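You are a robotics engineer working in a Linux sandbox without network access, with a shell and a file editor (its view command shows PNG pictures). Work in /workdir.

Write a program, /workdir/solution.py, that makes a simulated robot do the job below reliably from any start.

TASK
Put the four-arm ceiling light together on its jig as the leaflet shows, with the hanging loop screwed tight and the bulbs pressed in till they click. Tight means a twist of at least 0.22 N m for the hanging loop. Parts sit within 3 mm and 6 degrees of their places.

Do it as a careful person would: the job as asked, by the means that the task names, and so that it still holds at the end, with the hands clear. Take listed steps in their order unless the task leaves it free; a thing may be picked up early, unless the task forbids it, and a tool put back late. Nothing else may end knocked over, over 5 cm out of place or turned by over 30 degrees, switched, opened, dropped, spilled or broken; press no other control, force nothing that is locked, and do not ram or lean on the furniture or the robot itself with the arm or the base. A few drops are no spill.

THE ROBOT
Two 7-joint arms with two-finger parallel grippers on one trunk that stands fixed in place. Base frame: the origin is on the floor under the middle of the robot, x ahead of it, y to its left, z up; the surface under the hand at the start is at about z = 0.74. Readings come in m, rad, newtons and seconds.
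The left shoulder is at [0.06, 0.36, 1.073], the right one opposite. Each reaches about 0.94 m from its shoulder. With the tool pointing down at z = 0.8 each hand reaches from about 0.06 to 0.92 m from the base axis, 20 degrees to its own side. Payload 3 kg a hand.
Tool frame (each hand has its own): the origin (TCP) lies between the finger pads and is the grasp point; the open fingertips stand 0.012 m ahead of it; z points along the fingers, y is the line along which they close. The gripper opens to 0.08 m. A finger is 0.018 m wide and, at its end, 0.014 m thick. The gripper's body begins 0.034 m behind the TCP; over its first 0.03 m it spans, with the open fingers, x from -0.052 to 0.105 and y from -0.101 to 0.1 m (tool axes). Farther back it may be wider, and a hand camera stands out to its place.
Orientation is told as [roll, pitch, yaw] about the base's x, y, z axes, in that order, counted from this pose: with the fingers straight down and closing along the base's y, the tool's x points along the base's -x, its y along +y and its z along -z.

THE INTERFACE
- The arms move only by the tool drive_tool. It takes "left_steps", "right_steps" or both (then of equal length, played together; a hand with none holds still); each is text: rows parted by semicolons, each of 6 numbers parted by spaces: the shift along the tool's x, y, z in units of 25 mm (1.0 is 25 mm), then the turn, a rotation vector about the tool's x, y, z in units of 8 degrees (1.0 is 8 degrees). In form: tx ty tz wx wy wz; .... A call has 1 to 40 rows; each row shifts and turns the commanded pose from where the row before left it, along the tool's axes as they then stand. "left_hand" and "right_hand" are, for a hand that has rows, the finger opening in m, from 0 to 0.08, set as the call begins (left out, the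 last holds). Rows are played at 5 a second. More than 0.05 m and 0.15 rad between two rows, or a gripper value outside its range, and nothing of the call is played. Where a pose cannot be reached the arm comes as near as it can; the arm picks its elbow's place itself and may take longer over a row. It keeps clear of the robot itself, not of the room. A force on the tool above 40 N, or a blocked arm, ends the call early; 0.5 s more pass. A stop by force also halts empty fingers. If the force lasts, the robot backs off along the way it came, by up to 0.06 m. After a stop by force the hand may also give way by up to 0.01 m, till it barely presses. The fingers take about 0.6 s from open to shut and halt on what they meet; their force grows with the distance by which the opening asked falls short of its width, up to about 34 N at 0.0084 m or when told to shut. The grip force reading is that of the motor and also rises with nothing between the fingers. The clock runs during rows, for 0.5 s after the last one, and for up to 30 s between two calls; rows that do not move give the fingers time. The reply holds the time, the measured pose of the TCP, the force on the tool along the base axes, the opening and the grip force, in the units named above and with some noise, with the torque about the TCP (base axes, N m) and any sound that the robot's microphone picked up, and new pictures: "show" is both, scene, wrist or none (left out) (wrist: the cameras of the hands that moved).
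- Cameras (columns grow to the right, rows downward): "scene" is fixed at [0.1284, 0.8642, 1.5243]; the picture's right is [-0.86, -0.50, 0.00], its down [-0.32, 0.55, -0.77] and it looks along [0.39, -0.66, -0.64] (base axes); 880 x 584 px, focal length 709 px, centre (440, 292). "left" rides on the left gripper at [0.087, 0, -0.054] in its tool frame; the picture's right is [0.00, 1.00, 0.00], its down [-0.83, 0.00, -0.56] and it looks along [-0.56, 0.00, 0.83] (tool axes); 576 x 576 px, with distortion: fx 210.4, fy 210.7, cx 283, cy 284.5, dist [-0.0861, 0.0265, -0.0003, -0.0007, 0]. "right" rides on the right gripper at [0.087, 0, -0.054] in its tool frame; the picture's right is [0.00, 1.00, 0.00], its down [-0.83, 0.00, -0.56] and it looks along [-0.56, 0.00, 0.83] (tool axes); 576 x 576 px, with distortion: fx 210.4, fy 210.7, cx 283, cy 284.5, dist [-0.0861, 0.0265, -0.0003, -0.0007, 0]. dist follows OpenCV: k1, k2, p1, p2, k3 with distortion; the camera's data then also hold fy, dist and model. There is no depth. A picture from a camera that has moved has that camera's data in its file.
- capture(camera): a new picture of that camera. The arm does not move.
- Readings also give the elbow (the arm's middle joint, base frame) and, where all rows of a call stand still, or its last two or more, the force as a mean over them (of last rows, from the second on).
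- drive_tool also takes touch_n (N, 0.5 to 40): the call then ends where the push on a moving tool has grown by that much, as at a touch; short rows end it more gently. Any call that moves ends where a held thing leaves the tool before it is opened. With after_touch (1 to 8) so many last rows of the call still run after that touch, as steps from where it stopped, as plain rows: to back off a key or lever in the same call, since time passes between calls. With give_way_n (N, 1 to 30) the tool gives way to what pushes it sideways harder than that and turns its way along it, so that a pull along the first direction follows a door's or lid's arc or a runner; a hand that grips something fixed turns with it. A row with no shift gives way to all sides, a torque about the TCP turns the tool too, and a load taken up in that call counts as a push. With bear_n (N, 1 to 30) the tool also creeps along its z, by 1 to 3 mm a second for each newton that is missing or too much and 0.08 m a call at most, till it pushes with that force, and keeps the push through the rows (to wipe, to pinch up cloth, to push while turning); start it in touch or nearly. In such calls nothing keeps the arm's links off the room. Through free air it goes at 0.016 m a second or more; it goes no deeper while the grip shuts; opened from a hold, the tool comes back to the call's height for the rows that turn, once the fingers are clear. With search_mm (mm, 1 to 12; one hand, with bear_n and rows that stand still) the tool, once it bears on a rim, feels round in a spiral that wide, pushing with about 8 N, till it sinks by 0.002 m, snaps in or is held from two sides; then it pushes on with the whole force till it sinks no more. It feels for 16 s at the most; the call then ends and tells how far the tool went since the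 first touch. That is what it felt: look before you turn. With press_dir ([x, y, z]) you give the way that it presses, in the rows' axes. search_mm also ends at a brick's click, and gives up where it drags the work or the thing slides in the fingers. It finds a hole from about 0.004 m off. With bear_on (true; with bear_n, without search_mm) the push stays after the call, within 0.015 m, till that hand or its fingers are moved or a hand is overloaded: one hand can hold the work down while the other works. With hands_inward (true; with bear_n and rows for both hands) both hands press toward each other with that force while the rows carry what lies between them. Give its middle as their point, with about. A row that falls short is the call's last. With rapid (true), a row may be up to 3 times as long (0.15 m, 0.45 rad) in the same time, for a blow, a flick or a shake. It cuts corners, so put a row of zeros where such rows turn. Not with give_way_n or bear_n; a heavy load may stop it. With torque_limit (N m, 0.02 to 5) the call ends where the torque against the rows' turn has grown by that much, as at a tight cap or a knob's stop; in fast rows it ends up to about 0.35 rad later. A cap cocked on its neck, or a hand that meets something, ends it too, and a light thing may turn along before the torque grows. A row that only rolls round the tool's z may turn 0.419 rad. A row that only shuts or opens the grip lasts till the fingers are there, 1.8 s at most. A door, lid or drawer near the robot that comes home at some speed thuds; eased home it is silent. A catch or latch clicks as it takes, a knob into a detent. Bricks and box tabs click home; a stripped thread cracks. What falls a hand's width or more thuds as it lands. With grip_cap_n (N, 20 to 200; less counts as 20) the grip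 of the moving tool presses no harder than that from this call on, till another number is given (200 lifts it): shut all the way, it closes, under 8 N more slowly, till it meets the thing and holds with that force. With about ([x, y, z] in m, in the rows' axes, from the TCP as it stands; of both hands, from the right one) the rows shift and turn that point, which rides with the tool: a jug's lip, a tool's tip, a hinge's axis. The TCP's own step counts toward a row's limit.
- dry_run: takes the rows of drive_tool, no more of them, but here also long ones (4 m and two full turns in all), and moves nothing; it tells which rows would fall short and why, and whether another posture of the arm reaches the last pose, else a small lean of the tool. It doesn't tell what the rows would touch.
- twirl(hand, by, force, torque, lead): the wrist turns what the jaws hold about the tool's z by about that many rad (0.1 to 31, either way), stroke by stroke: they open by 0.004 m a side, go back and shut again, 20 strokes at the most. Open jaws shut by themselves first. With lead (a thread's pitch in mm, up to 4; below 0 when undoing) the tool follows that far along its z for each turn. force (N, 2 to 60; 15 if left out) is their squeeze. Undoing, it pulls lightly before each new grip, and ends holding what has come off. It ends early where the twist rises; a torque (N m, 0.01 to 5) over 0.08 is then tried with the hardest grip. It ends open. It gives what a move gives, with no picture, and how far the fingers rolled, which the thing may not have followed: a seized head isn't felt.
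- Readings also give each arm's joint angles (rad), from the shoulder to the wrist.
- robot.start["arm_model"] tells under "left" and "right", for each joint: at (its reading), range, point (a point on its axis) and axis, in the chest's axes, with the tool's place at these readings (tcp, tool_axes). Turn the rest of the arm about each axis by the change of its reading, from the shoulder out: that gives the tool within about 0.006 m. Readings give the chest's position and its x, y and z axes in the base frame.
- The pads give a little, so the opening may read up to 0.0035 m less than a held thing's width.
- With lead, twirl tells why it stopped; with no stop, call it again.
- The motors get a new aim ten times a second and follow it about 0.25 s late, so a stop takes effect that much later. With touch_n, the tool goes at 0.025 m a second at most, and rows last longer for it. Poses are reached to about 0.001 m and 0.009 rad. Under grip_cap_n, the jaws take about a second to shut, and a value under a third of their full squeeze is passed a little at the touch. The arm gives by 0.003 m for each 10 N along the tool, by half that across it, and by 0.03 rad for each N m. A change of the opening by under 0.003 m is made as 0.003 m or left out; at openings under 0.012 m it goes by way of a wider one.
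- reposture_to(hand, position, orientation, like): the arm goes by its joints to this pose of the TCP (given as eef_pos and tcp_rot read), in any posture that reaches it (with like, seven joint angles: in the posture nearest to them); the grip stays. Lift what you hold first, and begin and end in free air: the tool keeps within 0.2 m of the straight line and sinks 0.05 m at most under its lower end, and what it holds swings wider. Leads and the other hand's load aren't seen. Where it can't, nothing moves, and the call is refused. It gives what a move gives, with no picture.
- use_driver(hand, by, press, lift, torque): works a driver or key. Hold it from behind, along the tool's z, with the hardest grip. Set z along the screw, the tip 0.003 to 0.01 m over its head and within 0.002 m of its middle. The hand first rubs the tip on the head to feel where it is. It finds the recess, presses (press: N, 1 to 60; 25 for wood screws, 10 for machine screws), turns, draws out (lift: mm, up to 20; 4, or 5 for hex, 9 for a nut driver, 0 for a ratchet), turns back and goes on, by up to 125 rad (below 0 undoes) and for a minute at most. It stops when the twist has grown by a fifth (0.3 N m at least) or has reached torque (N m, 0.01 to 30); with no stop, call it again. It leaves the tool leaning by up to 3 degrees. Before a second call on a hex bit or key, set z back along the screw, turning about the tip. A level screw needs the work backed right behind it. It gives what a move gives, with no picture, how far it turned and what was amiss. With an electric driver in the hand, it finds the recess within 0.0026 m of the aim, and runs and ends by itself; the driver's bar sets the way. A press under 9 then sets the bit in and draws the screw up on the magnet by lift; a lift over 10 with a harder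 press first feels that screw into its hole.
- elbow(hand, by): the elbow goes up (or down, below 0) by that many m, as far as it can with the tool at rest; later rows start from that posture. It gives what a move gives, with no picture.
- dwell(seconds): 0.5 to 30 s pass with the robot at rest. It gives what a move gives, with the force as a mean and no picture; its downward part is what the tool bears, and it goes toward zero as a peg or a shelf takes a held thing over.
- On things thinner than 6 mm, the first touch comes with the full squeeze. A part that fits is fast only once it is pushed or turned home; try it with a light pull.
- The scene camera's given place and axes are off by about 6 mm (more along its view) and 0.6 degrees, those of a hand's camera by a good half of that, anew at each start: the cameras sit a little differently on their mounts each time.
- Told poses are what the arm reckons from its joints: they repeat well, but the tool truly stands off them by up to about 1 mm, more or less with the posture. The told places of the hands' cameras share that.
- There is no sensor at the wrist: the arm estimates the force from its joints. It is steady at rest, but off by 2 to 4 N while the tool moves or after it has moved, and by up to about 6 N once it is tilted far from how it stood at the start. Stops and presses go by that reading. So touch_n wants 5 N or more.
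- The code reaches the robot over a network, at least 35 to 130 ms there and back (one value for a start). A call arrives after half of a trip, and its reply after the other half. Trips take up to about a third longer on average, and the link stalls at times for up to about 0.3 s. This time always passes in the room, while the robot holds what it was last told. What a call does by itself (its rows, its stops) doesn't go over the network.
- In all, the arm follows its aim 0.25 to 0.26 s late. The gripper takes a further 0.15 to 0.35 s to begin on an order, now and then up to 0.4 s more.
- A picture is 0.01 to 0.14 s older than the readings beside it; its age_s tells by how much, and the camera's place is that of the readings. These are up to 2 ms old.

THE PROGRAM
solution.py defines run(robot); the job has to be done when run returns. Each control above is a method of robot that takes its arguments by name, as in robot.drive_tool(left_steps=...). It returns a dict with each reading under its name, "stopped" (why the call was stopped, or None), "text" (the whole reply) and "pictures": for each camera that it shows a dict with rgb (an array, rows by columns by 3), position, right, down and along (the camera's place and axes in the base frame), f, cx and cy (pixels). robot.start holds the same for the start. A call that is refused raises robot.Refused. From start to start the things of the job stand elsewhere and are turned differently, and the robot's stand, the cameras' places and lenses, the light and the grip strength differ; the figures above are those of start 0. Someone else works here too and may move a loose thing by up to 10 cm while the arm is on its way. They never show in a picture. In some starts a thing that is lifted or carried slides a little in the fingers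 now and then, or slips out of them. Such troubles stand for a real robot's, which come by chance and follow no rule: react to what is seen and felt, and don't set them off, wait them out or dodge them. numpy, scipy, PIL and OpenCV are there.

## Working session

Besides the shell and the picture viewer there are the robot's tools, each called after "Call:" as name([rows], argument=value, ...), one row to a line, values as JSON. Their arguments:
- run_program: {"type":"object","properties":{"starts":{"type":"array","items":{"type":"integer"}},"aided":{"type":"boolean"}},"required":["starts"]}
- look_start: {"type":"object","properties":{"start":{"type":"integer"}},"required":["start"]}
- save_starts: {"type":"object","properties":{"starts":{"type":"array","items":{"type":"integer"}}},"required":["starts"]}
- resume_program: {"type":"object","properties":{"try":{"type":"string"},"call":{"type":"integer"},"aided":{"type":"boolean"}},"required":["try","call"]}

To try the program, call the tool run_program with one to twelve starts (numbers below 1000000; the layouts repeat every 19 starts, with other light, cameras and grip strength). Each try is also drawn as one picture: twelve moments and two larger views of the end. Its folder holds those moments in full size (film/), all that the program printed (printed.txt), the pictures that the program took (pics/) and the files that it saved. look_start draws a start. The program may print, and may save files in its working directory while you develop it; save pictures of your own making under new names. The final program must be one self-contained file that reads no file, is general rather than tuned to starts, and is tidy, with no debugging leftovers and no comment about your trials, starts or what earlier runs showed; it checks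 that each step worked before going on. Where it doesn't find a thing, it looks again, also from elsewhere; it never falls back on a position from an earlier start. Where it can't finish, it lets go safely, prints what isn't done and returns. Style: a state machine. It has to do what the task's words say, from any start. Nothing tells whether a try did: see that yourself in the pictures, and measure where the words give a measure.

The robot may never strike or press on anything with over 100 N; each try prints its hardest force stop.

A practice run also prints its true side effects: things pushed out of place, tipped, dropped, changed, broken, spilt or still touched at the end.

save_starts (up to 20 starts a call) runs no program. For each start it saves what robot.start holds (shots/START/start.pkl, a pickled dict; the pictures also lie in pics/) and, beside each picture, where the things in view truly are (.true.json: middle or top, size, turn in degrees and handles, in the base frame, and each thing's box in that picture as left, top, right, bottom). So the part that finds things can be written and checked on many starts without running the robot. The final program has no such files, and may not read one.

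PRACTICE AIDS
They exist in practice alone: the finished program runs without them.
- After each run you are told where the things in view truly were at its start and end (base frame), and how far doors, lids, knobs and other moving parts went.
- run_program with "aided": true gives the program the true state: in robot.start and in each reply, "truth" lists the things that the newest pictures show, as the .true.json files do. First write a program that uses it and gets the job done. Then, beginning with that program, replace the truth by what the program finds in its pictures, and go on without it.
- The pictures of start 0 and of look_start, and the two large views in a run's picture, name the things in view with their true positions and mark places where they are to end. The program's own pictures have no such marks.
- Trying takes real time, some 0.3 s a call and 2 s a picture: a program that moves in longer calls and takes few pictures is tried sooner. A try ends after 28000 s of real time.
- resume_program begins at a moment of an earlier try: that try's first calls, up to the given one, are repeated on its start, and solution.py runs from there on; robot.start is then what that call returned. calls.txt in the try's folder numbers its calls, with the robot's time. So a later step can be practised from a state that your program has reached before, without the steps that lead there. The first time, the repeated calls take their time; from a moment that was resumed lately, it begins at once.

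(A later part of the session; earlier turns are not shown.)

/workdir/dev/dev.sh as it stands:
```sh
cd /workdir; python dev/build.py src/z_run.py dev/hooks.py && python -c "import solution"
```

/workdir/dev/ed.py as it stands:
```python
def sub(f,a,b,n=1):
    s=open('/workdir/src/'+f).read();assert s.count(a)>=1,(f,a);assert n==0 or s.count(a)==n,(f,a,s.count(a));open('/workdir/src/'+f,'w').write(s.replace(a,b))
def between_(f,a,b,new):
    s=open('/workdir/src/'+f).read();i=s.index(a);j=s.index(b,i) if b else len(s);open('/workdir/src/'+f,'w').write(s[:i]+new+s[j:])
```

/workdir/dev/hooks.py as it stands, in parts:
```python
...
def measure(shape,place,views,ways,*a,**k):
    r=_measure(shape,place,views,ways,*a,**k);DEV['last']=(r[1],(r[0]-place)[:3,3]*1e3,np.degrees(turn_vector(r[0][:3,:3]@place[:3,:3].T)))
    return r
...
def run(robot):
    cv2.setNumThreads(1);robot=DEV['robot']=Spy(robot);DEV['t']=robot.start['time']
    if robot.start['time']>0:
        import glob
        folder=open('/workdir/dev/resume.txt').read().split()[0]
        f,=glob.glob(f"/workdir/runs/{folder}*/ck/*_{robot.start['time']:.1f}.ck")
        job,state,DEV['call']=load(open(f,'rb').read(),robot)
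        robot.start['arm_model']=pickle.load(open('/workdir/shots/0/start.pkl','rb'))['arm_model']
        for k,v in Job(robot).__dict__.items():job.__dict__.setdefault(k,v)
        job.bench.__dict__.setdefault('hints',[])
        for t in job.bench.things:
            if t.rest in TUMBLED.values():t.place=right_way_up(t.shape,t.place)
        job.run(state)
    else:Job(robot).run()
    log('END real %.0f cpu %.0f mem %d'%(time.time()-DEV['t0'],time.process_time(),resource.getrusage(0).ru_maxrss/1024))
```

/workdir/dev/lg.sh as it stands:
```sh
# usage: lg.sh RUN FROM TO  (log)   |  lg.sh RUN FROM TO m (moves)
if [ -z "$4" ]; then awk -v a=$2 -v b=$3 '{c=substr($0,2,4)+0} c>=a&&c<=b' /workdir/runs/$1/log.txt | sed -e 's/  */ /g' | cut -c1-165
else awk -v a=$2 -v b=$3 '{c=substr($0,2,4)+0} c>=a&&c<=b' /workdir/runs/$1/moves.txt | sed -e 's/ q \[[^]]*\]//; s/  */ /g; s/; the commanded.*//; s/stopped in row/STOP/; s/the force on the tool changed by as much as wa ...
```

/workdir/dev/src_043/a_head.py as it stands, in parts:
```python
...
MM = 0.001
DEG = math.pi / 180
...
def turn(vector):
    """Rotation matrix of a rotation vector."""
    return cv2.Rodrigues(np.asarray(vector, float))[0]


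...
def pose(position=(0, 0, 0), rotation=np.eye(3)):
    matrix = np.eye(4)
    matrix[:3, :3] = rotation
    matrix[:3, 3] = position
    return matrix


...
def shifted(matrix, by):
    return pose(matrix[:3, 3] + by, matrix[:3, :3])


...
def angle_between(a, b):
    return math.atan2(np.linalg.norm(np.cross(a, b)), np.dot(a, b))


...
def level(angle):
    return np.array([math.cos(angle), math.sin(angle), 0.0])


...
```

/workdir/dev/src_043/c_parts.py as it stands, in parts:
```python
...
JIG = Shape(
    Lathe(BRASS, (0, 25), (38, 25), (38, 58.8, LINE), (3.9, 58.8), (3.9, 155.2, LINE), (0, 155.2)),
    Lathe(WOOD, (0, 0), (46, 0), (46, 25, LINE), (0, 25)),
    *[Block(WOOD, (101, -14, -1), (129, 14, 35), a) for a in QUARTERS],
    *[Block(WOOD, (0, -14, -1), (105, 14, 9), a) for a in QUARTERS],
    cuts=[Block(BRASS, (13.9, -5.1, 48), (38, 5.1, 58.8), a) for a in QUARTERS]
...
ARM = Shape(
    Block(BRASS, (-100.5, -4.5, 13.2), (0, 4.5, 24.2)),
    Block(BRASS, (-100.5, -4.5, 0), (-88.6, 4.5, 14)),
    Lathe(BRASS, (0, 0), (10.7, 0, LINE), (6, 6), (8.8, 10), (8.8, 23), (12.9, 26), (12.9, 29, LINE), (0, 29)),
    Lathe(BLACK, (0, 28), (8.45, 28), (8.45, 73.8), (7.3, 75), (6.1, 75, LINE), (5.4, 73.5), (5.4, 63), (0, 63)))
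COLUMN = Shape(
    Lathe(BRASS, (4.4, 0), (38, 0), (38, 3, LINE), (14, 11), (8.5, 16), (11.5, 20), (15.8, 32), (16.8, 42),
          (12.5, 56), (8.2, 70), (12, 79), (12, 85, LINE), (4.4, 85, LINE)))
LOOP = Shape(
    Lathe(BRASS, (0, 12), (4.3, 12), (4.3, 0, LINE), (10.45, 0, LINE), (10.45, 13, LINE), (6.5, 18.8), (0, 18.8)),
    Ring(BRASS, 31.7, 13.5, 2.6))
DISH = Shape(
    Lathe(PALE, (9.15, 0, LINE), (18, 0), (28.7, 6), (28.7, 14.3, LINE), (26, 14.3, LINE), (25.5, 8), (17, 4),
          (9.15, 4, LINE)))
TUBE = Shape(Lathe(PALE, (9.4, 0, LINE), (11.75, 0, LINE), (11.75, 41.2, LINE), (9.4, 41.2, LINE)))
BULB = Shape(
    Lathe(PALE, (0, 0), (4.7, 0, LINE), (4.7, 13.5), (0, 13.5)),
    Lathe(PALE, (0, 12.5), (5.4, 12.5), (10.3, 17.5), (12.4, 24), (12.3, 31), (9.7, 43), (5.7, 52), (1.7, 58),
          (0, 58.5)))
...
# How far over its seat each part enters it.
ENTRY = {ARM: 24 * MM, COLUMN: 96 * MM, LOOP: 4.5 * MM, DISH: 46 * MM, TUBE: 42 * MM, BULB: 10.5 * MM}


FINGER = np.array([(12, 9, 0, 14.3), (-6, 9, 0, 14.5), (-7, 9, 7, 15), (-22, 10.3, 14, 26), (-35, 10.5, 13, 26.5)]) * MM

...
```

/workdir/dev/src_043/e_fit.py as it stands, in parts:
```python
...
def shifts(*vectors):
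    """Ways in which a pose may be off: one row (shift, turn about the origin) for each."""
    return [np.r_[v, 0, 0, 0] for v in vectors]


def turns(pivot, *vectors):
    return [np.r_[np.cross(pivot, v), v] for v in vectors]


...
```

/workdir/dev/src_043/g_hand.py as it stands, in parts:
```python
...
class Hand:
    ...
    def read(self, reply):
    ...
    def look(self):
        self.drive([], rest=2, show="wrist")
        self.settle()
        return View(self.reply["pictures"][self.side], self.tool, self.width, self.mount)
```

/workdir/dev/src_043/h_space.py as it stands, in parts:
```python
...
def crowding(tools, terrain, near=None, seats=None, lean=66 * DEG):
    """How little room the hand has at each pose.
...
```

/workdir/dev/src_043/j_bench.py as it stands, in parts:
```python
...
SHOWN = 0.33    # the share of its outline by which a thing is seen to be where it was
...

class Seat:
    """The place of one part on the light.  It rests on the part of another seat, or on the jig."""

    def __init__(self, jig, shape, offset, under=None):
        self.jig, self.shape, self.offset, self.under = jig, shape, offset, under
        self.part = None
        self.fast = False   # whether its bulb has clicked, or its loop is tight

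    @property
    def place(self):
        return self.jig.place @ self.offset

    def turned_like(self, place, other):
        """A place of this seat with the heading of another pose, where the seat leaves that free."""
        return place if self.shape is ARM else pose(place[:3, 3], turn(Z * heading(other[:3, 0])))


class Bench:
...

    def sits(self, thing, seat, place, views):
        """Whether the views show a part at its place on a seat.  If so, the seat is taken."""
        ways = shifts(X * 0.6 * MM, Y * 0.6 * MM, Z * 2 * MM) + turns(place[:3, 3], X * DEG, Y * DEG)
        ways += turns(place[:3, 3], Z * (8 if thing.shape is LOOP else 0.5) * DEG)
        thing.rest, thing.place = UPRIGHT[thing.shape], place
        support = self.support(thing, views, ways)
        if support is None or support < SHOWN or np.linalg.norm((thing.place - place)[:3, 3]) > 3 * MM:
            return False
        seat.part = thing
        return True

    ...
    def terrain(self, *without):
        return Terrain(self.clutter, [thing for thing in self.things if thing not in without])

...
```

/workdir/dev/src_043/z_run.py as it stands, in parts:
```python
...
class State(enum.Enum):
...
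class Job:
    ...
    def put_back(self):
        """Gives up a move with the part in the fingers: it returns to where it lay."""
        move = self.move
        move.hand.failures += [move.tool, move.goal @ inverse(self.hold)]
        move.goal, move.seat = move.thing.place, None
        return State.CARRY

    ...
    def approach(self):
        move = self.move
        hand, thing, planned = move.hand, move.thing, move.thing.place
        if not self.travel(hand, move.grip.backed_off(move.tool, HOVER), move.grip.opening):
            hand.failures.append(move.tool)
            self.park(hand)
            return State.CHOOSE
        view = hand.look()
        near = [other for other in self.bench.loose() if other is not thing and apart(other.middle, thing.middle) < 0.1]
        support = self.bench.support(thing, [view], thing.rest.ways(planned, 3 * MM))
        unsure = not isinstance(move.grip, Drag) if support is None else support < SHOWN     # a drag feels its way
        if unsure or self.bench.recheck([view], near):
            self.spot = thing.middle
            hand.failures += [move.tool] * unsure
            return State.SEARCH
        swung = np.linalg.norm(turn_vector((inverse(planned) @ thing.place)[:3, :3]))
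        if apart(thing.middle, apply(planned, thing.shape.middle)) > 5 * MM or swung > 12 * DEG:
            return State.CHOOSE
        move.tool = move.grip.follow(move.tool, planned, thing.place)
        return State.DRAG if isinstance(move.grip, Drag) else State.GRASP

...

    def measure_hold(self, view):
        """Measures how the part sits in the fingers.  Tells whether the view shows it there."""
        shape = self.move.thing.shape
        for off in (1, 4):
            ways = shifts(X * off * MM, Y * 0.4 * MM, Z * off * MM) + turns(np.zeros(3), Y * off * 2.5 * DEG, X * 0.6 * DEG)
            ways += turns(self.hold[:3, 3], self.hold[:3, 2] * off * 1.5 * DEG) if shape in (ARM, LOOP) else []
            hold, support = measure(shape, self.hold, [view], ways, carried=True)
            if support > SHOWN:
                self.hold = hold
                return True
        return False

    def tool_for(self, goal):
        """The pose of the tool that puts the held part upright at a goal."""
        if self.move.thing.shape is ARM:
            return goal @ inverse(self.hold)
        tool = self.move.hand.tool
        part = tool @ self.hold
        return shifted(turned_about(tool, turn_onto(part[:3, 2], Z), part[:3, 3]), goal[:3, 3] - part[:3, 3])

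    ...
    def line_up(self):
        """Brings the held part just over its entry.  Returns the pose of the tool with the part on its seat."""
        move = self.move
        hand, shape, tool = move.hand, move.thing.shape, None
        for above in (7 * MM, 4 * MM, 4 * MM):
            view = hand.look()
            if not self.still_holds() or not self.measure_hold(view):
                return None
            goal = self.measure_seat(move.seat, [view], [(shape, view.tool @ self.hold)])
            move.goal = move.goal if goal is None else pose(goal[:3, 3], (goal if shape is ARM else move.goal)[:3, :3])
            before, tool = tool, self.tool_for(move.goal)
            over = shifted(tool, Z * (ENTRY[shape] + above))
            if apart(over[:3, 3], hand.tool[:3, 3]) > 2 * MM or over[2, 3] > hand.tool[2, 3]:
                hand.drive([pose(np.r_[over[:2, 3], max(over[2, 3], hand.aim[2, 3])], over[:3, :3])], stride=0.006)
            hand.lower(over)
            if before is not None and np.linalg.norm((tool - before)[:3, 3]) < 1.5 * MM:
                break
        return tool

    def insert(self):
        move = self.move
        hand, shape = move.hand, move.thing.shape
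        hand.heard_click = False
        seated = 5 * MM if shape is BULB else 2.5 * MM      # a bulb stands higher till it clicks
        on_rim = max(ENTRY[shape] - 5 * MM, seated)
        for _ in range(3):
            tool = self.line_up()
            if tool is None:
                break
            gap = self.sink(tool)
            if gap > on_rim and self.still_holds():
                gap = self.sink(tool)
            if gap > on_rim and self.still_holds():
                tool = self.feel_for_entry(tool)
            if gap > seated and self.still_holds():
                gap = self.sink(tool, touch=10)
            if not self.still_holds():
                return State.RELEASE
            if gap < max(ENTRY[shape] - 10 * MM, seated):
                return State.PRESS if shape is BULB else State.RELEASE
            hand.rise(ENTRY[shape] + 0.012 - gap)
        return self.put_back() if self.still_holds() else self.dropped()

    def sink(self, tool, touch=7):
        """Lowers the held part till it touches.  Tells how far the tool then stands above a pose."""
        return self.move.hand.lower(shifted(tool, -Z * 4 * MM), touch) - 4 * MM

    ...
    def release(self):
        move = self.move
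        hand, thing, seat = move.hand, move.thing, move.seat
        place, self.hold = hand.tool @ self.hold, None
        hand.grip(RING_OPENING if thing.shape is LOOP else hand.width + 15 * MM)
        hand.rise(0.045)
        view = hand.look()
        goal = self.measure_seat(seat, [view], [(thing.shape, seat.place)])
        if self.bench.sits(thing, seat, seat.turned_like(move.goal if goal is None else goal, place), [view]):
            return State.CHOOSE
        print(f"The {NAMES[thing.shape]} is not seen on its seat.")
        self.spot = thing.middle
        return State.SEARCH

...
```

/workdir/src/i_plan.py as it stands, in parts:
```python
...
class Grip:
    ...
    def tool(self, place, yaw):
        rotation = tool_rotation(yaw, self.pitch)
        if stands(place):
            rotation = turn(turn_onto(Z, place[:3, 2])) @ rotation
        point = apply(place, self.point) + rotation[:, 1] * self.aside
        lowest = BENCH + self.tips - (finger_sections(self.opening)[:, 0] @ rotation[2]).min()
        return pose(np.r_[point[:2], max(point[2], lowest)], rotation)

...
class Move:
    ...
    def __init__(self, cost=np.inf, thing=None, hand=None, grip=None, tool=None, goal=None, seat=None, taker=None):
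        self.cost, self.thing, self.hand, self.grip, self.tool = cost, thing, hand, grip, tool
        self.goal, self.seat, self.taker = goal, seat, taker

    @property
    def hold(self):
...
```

```bash
cd /workdir && cat > dev/e1.py <<'E'
exec(open('/workdir/dev/ed.py').read())
between_('z_run.py','    def measure_hold(self, view):','    def tool_for(self','''    def measure_hold(self, view):
        """Measures how the part sits in the fingers.  Tells whether the view shows it there."""
        shape, fits = self.move.thing.shape, []
        for off, swing in [(1, 0), (4, 0)] + [(2, swing) for swing in (-20, -10, 10, 20) if shape is ARM]:
            start = pose(rotation=turn(Y * swing * DEG)) @ self.hold
            ways = shifts(X * off * MM, Y * 0.4 * MM, Z * off * MM) + turns(np.zeros(3), Y * off * 2.5 * DEG, X * 0.6 * DEG)
            ways += turns(start[:3, 3], start[:3, 2] * off * 1.5 * DEG) if shape in (ARM, LOOP) else []
            fits.append(measure(shape, start, [view], ways, [(JIG, self.bench.jig.place)], carried=True))
            if fits[-1][1] > plainly_shown(shape):
                break
        hold, support = max(fits, key=lambda fit: fit[1])
        if support > SHOWN:
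            self.hold = hold
        return support > SHOWN

''')
sub('j_bench.py','''class Seat:''','''def plainly_shown(shape):
    """The share of its outline that leaves no doubt in a close view.  Much of an arm looks right with its hook out."""
    return 0.48 if shape is ARM else SHOWN


class Seat:''')
sub('j_bench.py','def sits(self, thing, seat, place, views):','def sits(self, thing, seat, place, views, least=SHOWN):')
sub('j_bench.py','if support is None or support < SHOWN or np.linalg','if support is None or support < least or np.linalg')
sub('z_run.py','''        if self.bench.sits(thing, seat, seat.turned_like(move.goal if goal is None else goal, place), [view]):
''','''        place = seat.turned_like(move.goal if goal is None else goal, place)
        if self.bench.sits(thing, seat, place, [view], plainly_shown(thing.shape)):
''')
sub('z_run.py','''            if gap < max(ENTRY[shape] - 10 * MM, seated):
                return State.PRESS if shape is BULB else State.RELEASE
''','''            if gap < LET_GO[shape] and (shape is not ARM or self.hangs_level()):
                return State.PRESS if shape is BULB else State.RELEASE
''')
sub('z_run.py','''    def sink(self, tool, touch=7):''','''    def hangs_level(self):
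        """Whether the held arm is level.  One whose hook has missed the pocket has swung in the fingers."""
        hand = self.move.hand
        self.measure_hold(hand.look())
        return angle_between(Z, (hand.tool @ self.hold)[:3, 2]) < 4 * DEG

    def sink(self, tool, touch=7):''')
sub('c_parts.py','''BULB: 10.5 * MM}
''','''BULB: 10.5 * MM}
# How far over its seat it may be let go: a dish or a tube slides the rest of the way.
LET_GO = {ARM: 5 * MM, COLUMN: 5 * MM, LOOP: 2.5 * MM, DISH: 36 * MM, TUBE: 32 * MM, BULB: 5 * MM}
''')
sub('z_run.py','''            over = shifted(tool, Z * (ENTRY[shape] + above))
''','''            swung = angle_between(tool[:3, 2], hand.tool[:3, 2]) > 5 * DEG
            if swung and crowding(tool[None], self.terrain(), seats=move.goal[None, :3, 3])[0] == np.inf:
                return None
            over = shifted(tool, Z * (ENTRY[shape] + above))
''')
sub('z_run.py','''        move.goal, move.seat = move.thing.place, None
''','''        move.goal, move.seat, move.missed = move.thing.place, None, move.seat
''')
sub('z_run.py','''        self.spot = thing.middle
        return State.CHOOSE if support is not None and support > SHOWN else State.SEARCH
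''','''        shown = support is not None and support > SHOWN
        self.spot = move.missed.place[:3, 3] if shown and move.missed else thing.middle
        return State.CHOOSE if shown and not move.missed else State.SEARCH
''')
sub('i_plan.py','''        self.goal, self.seat, self.taker = goal, seat, taker
''','''        self.goal, self.seat, self.taker = goal, seat, taker
        self.missed = None      # the seat, if the thing would not go onto it
''')
sub('../dev/hooks.py','''        job.bench.__dict__.setdefault('hints',[])
''','''        job.bench.__dict__.setdefault('hints',[]);job.move and job.move.__dict__.setdefault('missed',None)
''')
E
python dev/e1.py; echo '{}' > dev/faults.txt; echo 044_start111 > dev/resume.txt; echo "dict(until=560)" > dev/faults.txt; sh dev/dev.sh; ls runs/044_start111/ck | grep -E '^(128|126)_'
```

```text
2788 lines
126_457.6.ck
128_471.0.ck
```

Call:
resume_program(try="044_start111", call=128, aided=true)

```text
start 111: the program ran to its end; ended at 589 s after 44 calls; force stops 0; side effects: none; picture: runs/045_start111/film.png
truly, at the start (base frame, m): light arm middle [0.63, 0.423, 0.777], turned -11.0 degrees; glass dish middle [0.595, -0.261, 0.747], turned -116.0 degrees; candle tube middle [0.558, -0.118, 0.76], turned -156.0 degrees; light arm middle [0.526, 0.346, 0.777], turned -7.0 degrees; glass dish middle [0.589, -0.369, 0.747], turned -58.0 degrees; candle tube middle [0.577, 0.048, 0.76], turned -82.0 degrees; light arm middle [0.805, 0.332, 0.777], turned -175.0 degrees; glass dish middle [0.74, -0.082, 0.747], turned -53.0 degrees; candle tube middle [0.933, -0.314, 0.76], turned -167.0 degrees; light arm middle [0.756, 0.195, 0.777], turned 107.0 degrees; glass dish middle [0.802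, -0.2, 0.747], turned -85.0 degrees; candle tube middle [0.481, -0.334, 0.76], turned -144.0 degrees; brass column middle [0.352, 0.186, 0.783], turned -82.0 degrees; candle bulb middle [0.695, -0.393, 0.752], turned -99.0 degrees; candle bulb middle [0.638, -0.146, 0.752], turned -69.0 degrees; candle bulb middle [0.548, -0.059, 0.752], turned -101.0 degrees
truly, at the end (base frame, m): light arm middle [0.7, 0.13, 0.812], turned 45.0 degrees; glass dish middle [0.595, -0.261, 0.747], turned -116.0 degrees; candle tube middle [0.558, -0.118, 0.76], turned -156.0 degrees; light arm middle [0.6, 0.03, 0.812], turned -135.0 degrees; glass dish middle [0.589, -0.369, 0.747], turned -58.0 degrees; candle tube middle [0.461, 0.06, 0.76], turned -116.0 degrees; light arm middle [0.7, 0.03, 0.812], turned -45.0 degrees; glass dish middle [0.48, 0.24, 0.747], turned 97.0 degrees; candle tube middle [0.933, -0.314, 0.76], turned -167.0 degrees; light arm middle [0.6, 0.13, 0.812], turned 135.0 degrees; glass dish middle [0.802, -0.2, 0.747], turned -85.0 degrees; candle tube middle [0.481, -0.334, 0.76], turned -144.0 degrees; brass column middle [0.352, 0.186, 0.783], turned -82.0 degrees; candle bulb middle [0.695, -0.393, 0.752], turned -99.0 degrees; candle bulb middle [0.638, -0.146, 0.752], turned -69.0 degrees; candle bulb middle [0.44, -0.06, 0.752], turned -135.0 degrees
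```

```bash
cd /workdir && cat dev/faults.txt && ls runs | tail -5 && wc -l src/*.py && sh dev/lg.sh 045_start111 128 175 | head -150
```

```text
dict(until=560)
044_start116
044_start117
044_start118
044_start119
045_start111
   104 src/a_head.py
   176 src/b_solids.py
    73 src/c_parts.py
   194 src/d_view.py
   114 src/e_fit.py
   321 src/f_find.py
   168 src/g_hand.py
   255 src/h_space.py
   409 src/i_plan.py
   222 src/j_bench.py
   583 src/z_run.py
  2619 total
[ 128 471] INSERT
[ 129 472] settle [-0.6 -0.3 -1.6] [ 0.1 -0. -0.1]
[ 129 472] hold True sup 0.63 moved [-0.2 0.2 0.1] [-0.3 -0.4 0. ] ERR [-1. -0.6 -0.4] tilt 0.4/0 dyaw 0.8
[ 129 472] seat sup 0.61 moved [-1.1 0.7 -0.3] [0. 0. 0.] [568.4 -1.5 774.7]
[ 130 475] lower gap 0.4 xy [ 0.3 -0.3] F [1.9 0.1 0.9] 
[ 131 476] settle [ 0.2 -0.3 0.1] [ 0. 0.2 -0.3]
[ 131 476] hold True sup 0.60 moved [-0. -0.2 0.1] [-0. -0. 0.] ERR [-1.5 -1. -0.9] tilt 0.2/0 dyaw 0.7
[ 131 476] seat sup 0.61 moved [-1.2 0.8 -0.3] [0. 0. 0.] [568.3 -1.4 774.7]
[ 132 478] lower gap 0.1 xy [-0.2 0.7] F [ 1.1 -0.1 -0.1] 
[ 133 481] lower gap 4.1 xy [-0.2 -0.4] F [0.3 0.1 1.7] stop
[ 134 482] settle [-0.2 -0.4 0.1] [ 0.3 -0.1 0.2]
[ 134 482] hold True sup 0.66 moved [ 0.2 0.4 -0.3] [-0.1 0.1 -0.3] ERR [-0.9 -0.5 -0. ] tilt 0.5/1 dyaw 0.5
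[ 134 482] RELEASE
[ 137 486] settle [-0.1 0.2 -0.1] [ 0.2 -0.1 0.1]
[ 137 486] seat sup 0.61 moved [-1.2 0.6 -0.2] [ 0. 0. -0.] [568.3 -1.6 774.8]
[ 137 486] support ARM [599. 29.3 811.4] 0.72 ERR [-1.1 -0.7 -0.6] tilt 0.3/0 dyaw 0.2
[ 137 486] CHOOSE
[ 137 486] MOVE left ARM [631.2 422. 777.5] cost 0.4 along 66 aside 0 skew 0 pitch 0 open 31 yaw -75 -> SEAT [732.2 160.3 775. ] cpu 0.6
[ 137 486] APPROACH
[ 139 497] settle [-0.5 0.4 0.6] [0.3 0.1 0.1]
[ 139 497] support ARM [631.2 422.3 777.5] 0.65 ERR [ 1.2 -0.7 0.5] tilt 0.0/0 dyaw -0.4
[ 139 497] GRASP
[ 141 503] lower gap 0.5 xy [ 0.5 -0. ] F [ 1. -1.6 1.5] 
[ 142 504] grip w 16.6
[ 143 505] CARRY
[ 145 516] INSERT
[ 146 517] settle [1. 0.3 0.3] [0. 0.1 0.2]
[ 146 517] hold True sup 0.74 moved [ 0.2 -0.2 -0.3] [-0. 0.3 -0.2] ERR [ 1.3 -0.6 0.2] tilt 0.4/0 dyaw -0.6
[ 146 517] seat sup 0.58 moved [-0.1 -0.1 -0.2] [0. 0. 0.1] [731.9 160.4 774.8]
[ 147 520] lower gap 0.4 xy [-0.2 0. ] F [ 1.1 -0.2 -0.9] 
[ 148 521] settle [-0.2 -0.1 0.3] [-0.1 -0.1 0.3]
[ 148 521] hold True sup 0.74 moved [ 0.2 -0.2 -0.4] [ 0. 0.1 -0.1] ERR [ 0.9 -1. 0.9] tilt 0.2/0 dyaw -0.5
[ 148 521] seat sup 0.58 moved [-0.3 -0.2 -0.1] [0. 0. 0.1] [731.8 160.2 774.9]
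[ 149 524] lower gap -0.2 xy [0. 0.1] F [ 0.7 -1.5 -0.8] 
[ 150 526] lower gap 5.0 xy [-0.3 0.2] F [ 2.3 -0.8 1.8] stop
[ 151 528] settle [-0.3 0.1 0. ] [-0.2 0.1 -0.1]
[ 151 528] hold True sup 0.74 moved [0.1 0.6 0.3] [-0.2 0. -0.2] ERR [ 0.7 -0.4 0.1] tilt 0.0/0 dyaw 0.2
[ 151 528] RELEASE
[ 154 532] settle [-0.5 -0.4 0. ] [-0.1 0.1 -0.1]
[ 154 532] seat sup 0.59 moved [ 0.1 -0.1 -0.3] [0. 0. 0.1] [732.1 160.4 774.7]
[ 154 532] support ARM [701.1 129.5 812.3] 0.75 ERR [ 1.1 -0.5 0.3] tilt 0.2/0 dyaw -0.4
[ 154 532] CHOOSE
[ 154 532] MOVE left ARM [806. 330.9 777.5] cost 0.7 along 66 aside 0 skew 0 pitch 20 open 31 yaw -240 -> SEAT [732.1 -2.3 775. ] cpu 0.3
[ 154 532] APPROACH
[ 156 541] settle [0.2 0.2 0.2] [0.1 0.1 0. ]
[ 156 541] support ARM [806.1 332.1 777.5] 0.6 ERR [1.1 0.1 0.5] tilt 0.0/0 dyaw -0.5
[ 156 541] GRASP
[ 158 547] lower gap 0.2 xy [ 0.8 -0.3] F [ 1.2 -0.1 0.3] 
[ 159 548] grip w 16.6
[ 160 550] CARRY
[ 163 573] INSERT
[ 164 574] settle [-0.5 -0.4 -1.3] [0. 0.2 0.1]
[ 164 574] hold True sup 0.73 moved [0.6 0.1 0.2] [-0. 0.6 -0.5] ERR [ 0.3 -0.9 0.4] tilt 0.6/0 dyaw -0.4
[ 164 574] seat sup 0.53 moved [-0.8 0.5 -0.2] [ 0. 0. -0.1] [731.1 -1.9 774.8]
[ 165 577] lower gap 0.1 xy [-0. -0.4] F [ 0.6 -0.1 -1. ] 
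[ 166 578] settle [-0. -0.3 0.2] [0.2 0.1 0.2]
[ 166 578] hold True sup 0.73 moved [-0.2 0. -0.1] [-0.1 0. -0. ] ERR [ 0. -0.5 -0.4] tilt 0.1/0 dyaw 0.1
[ 166 578] seat sup 0.52 moved [-0.8 0.7 -0.1] [ 0. 0. -0.1] [731.1 -1.7 774.9]
[ 167 580] lower gap 0.2 xy [0.8 0.3] F [ 0.7 0.1 -0.3] 
[ 168 584] lower gap 4.1 xy [0.5 0.1] F [ 0.3 -0.8 1.2] stop
[ 169 585] settle [ 0.4 0.1 -0.1] [ 0.1 -0.1 -0.3]
[ 169 585] hold True sup 0.73 moved [-0.4 0. -0. ] [ 0. -0. -0.2] ERR [-0.4 -0.9 -0.6] tilt 0.1/0 dyaw -0.2
[ 169 585] RELEASE
[ 172 589] settle [-0.2 -0.1 -0.5] [ 0.1 -0. -0.2]
[ 172 589] seat sup 0.51 moved [-0.9 0.6 -0.2] [ 0. 0. -0.1] [731. -1.9 774.8]
[ 172 589] support ARM [700.3 29.2 811.7] 0.73 ERR [ 0.3 -0.9 -0.3] tilt 0.3/0 dyaw -0.4
[ 172 589] CHOOSE
[ 172 589] END real 315 cpu 12 mem 180
```

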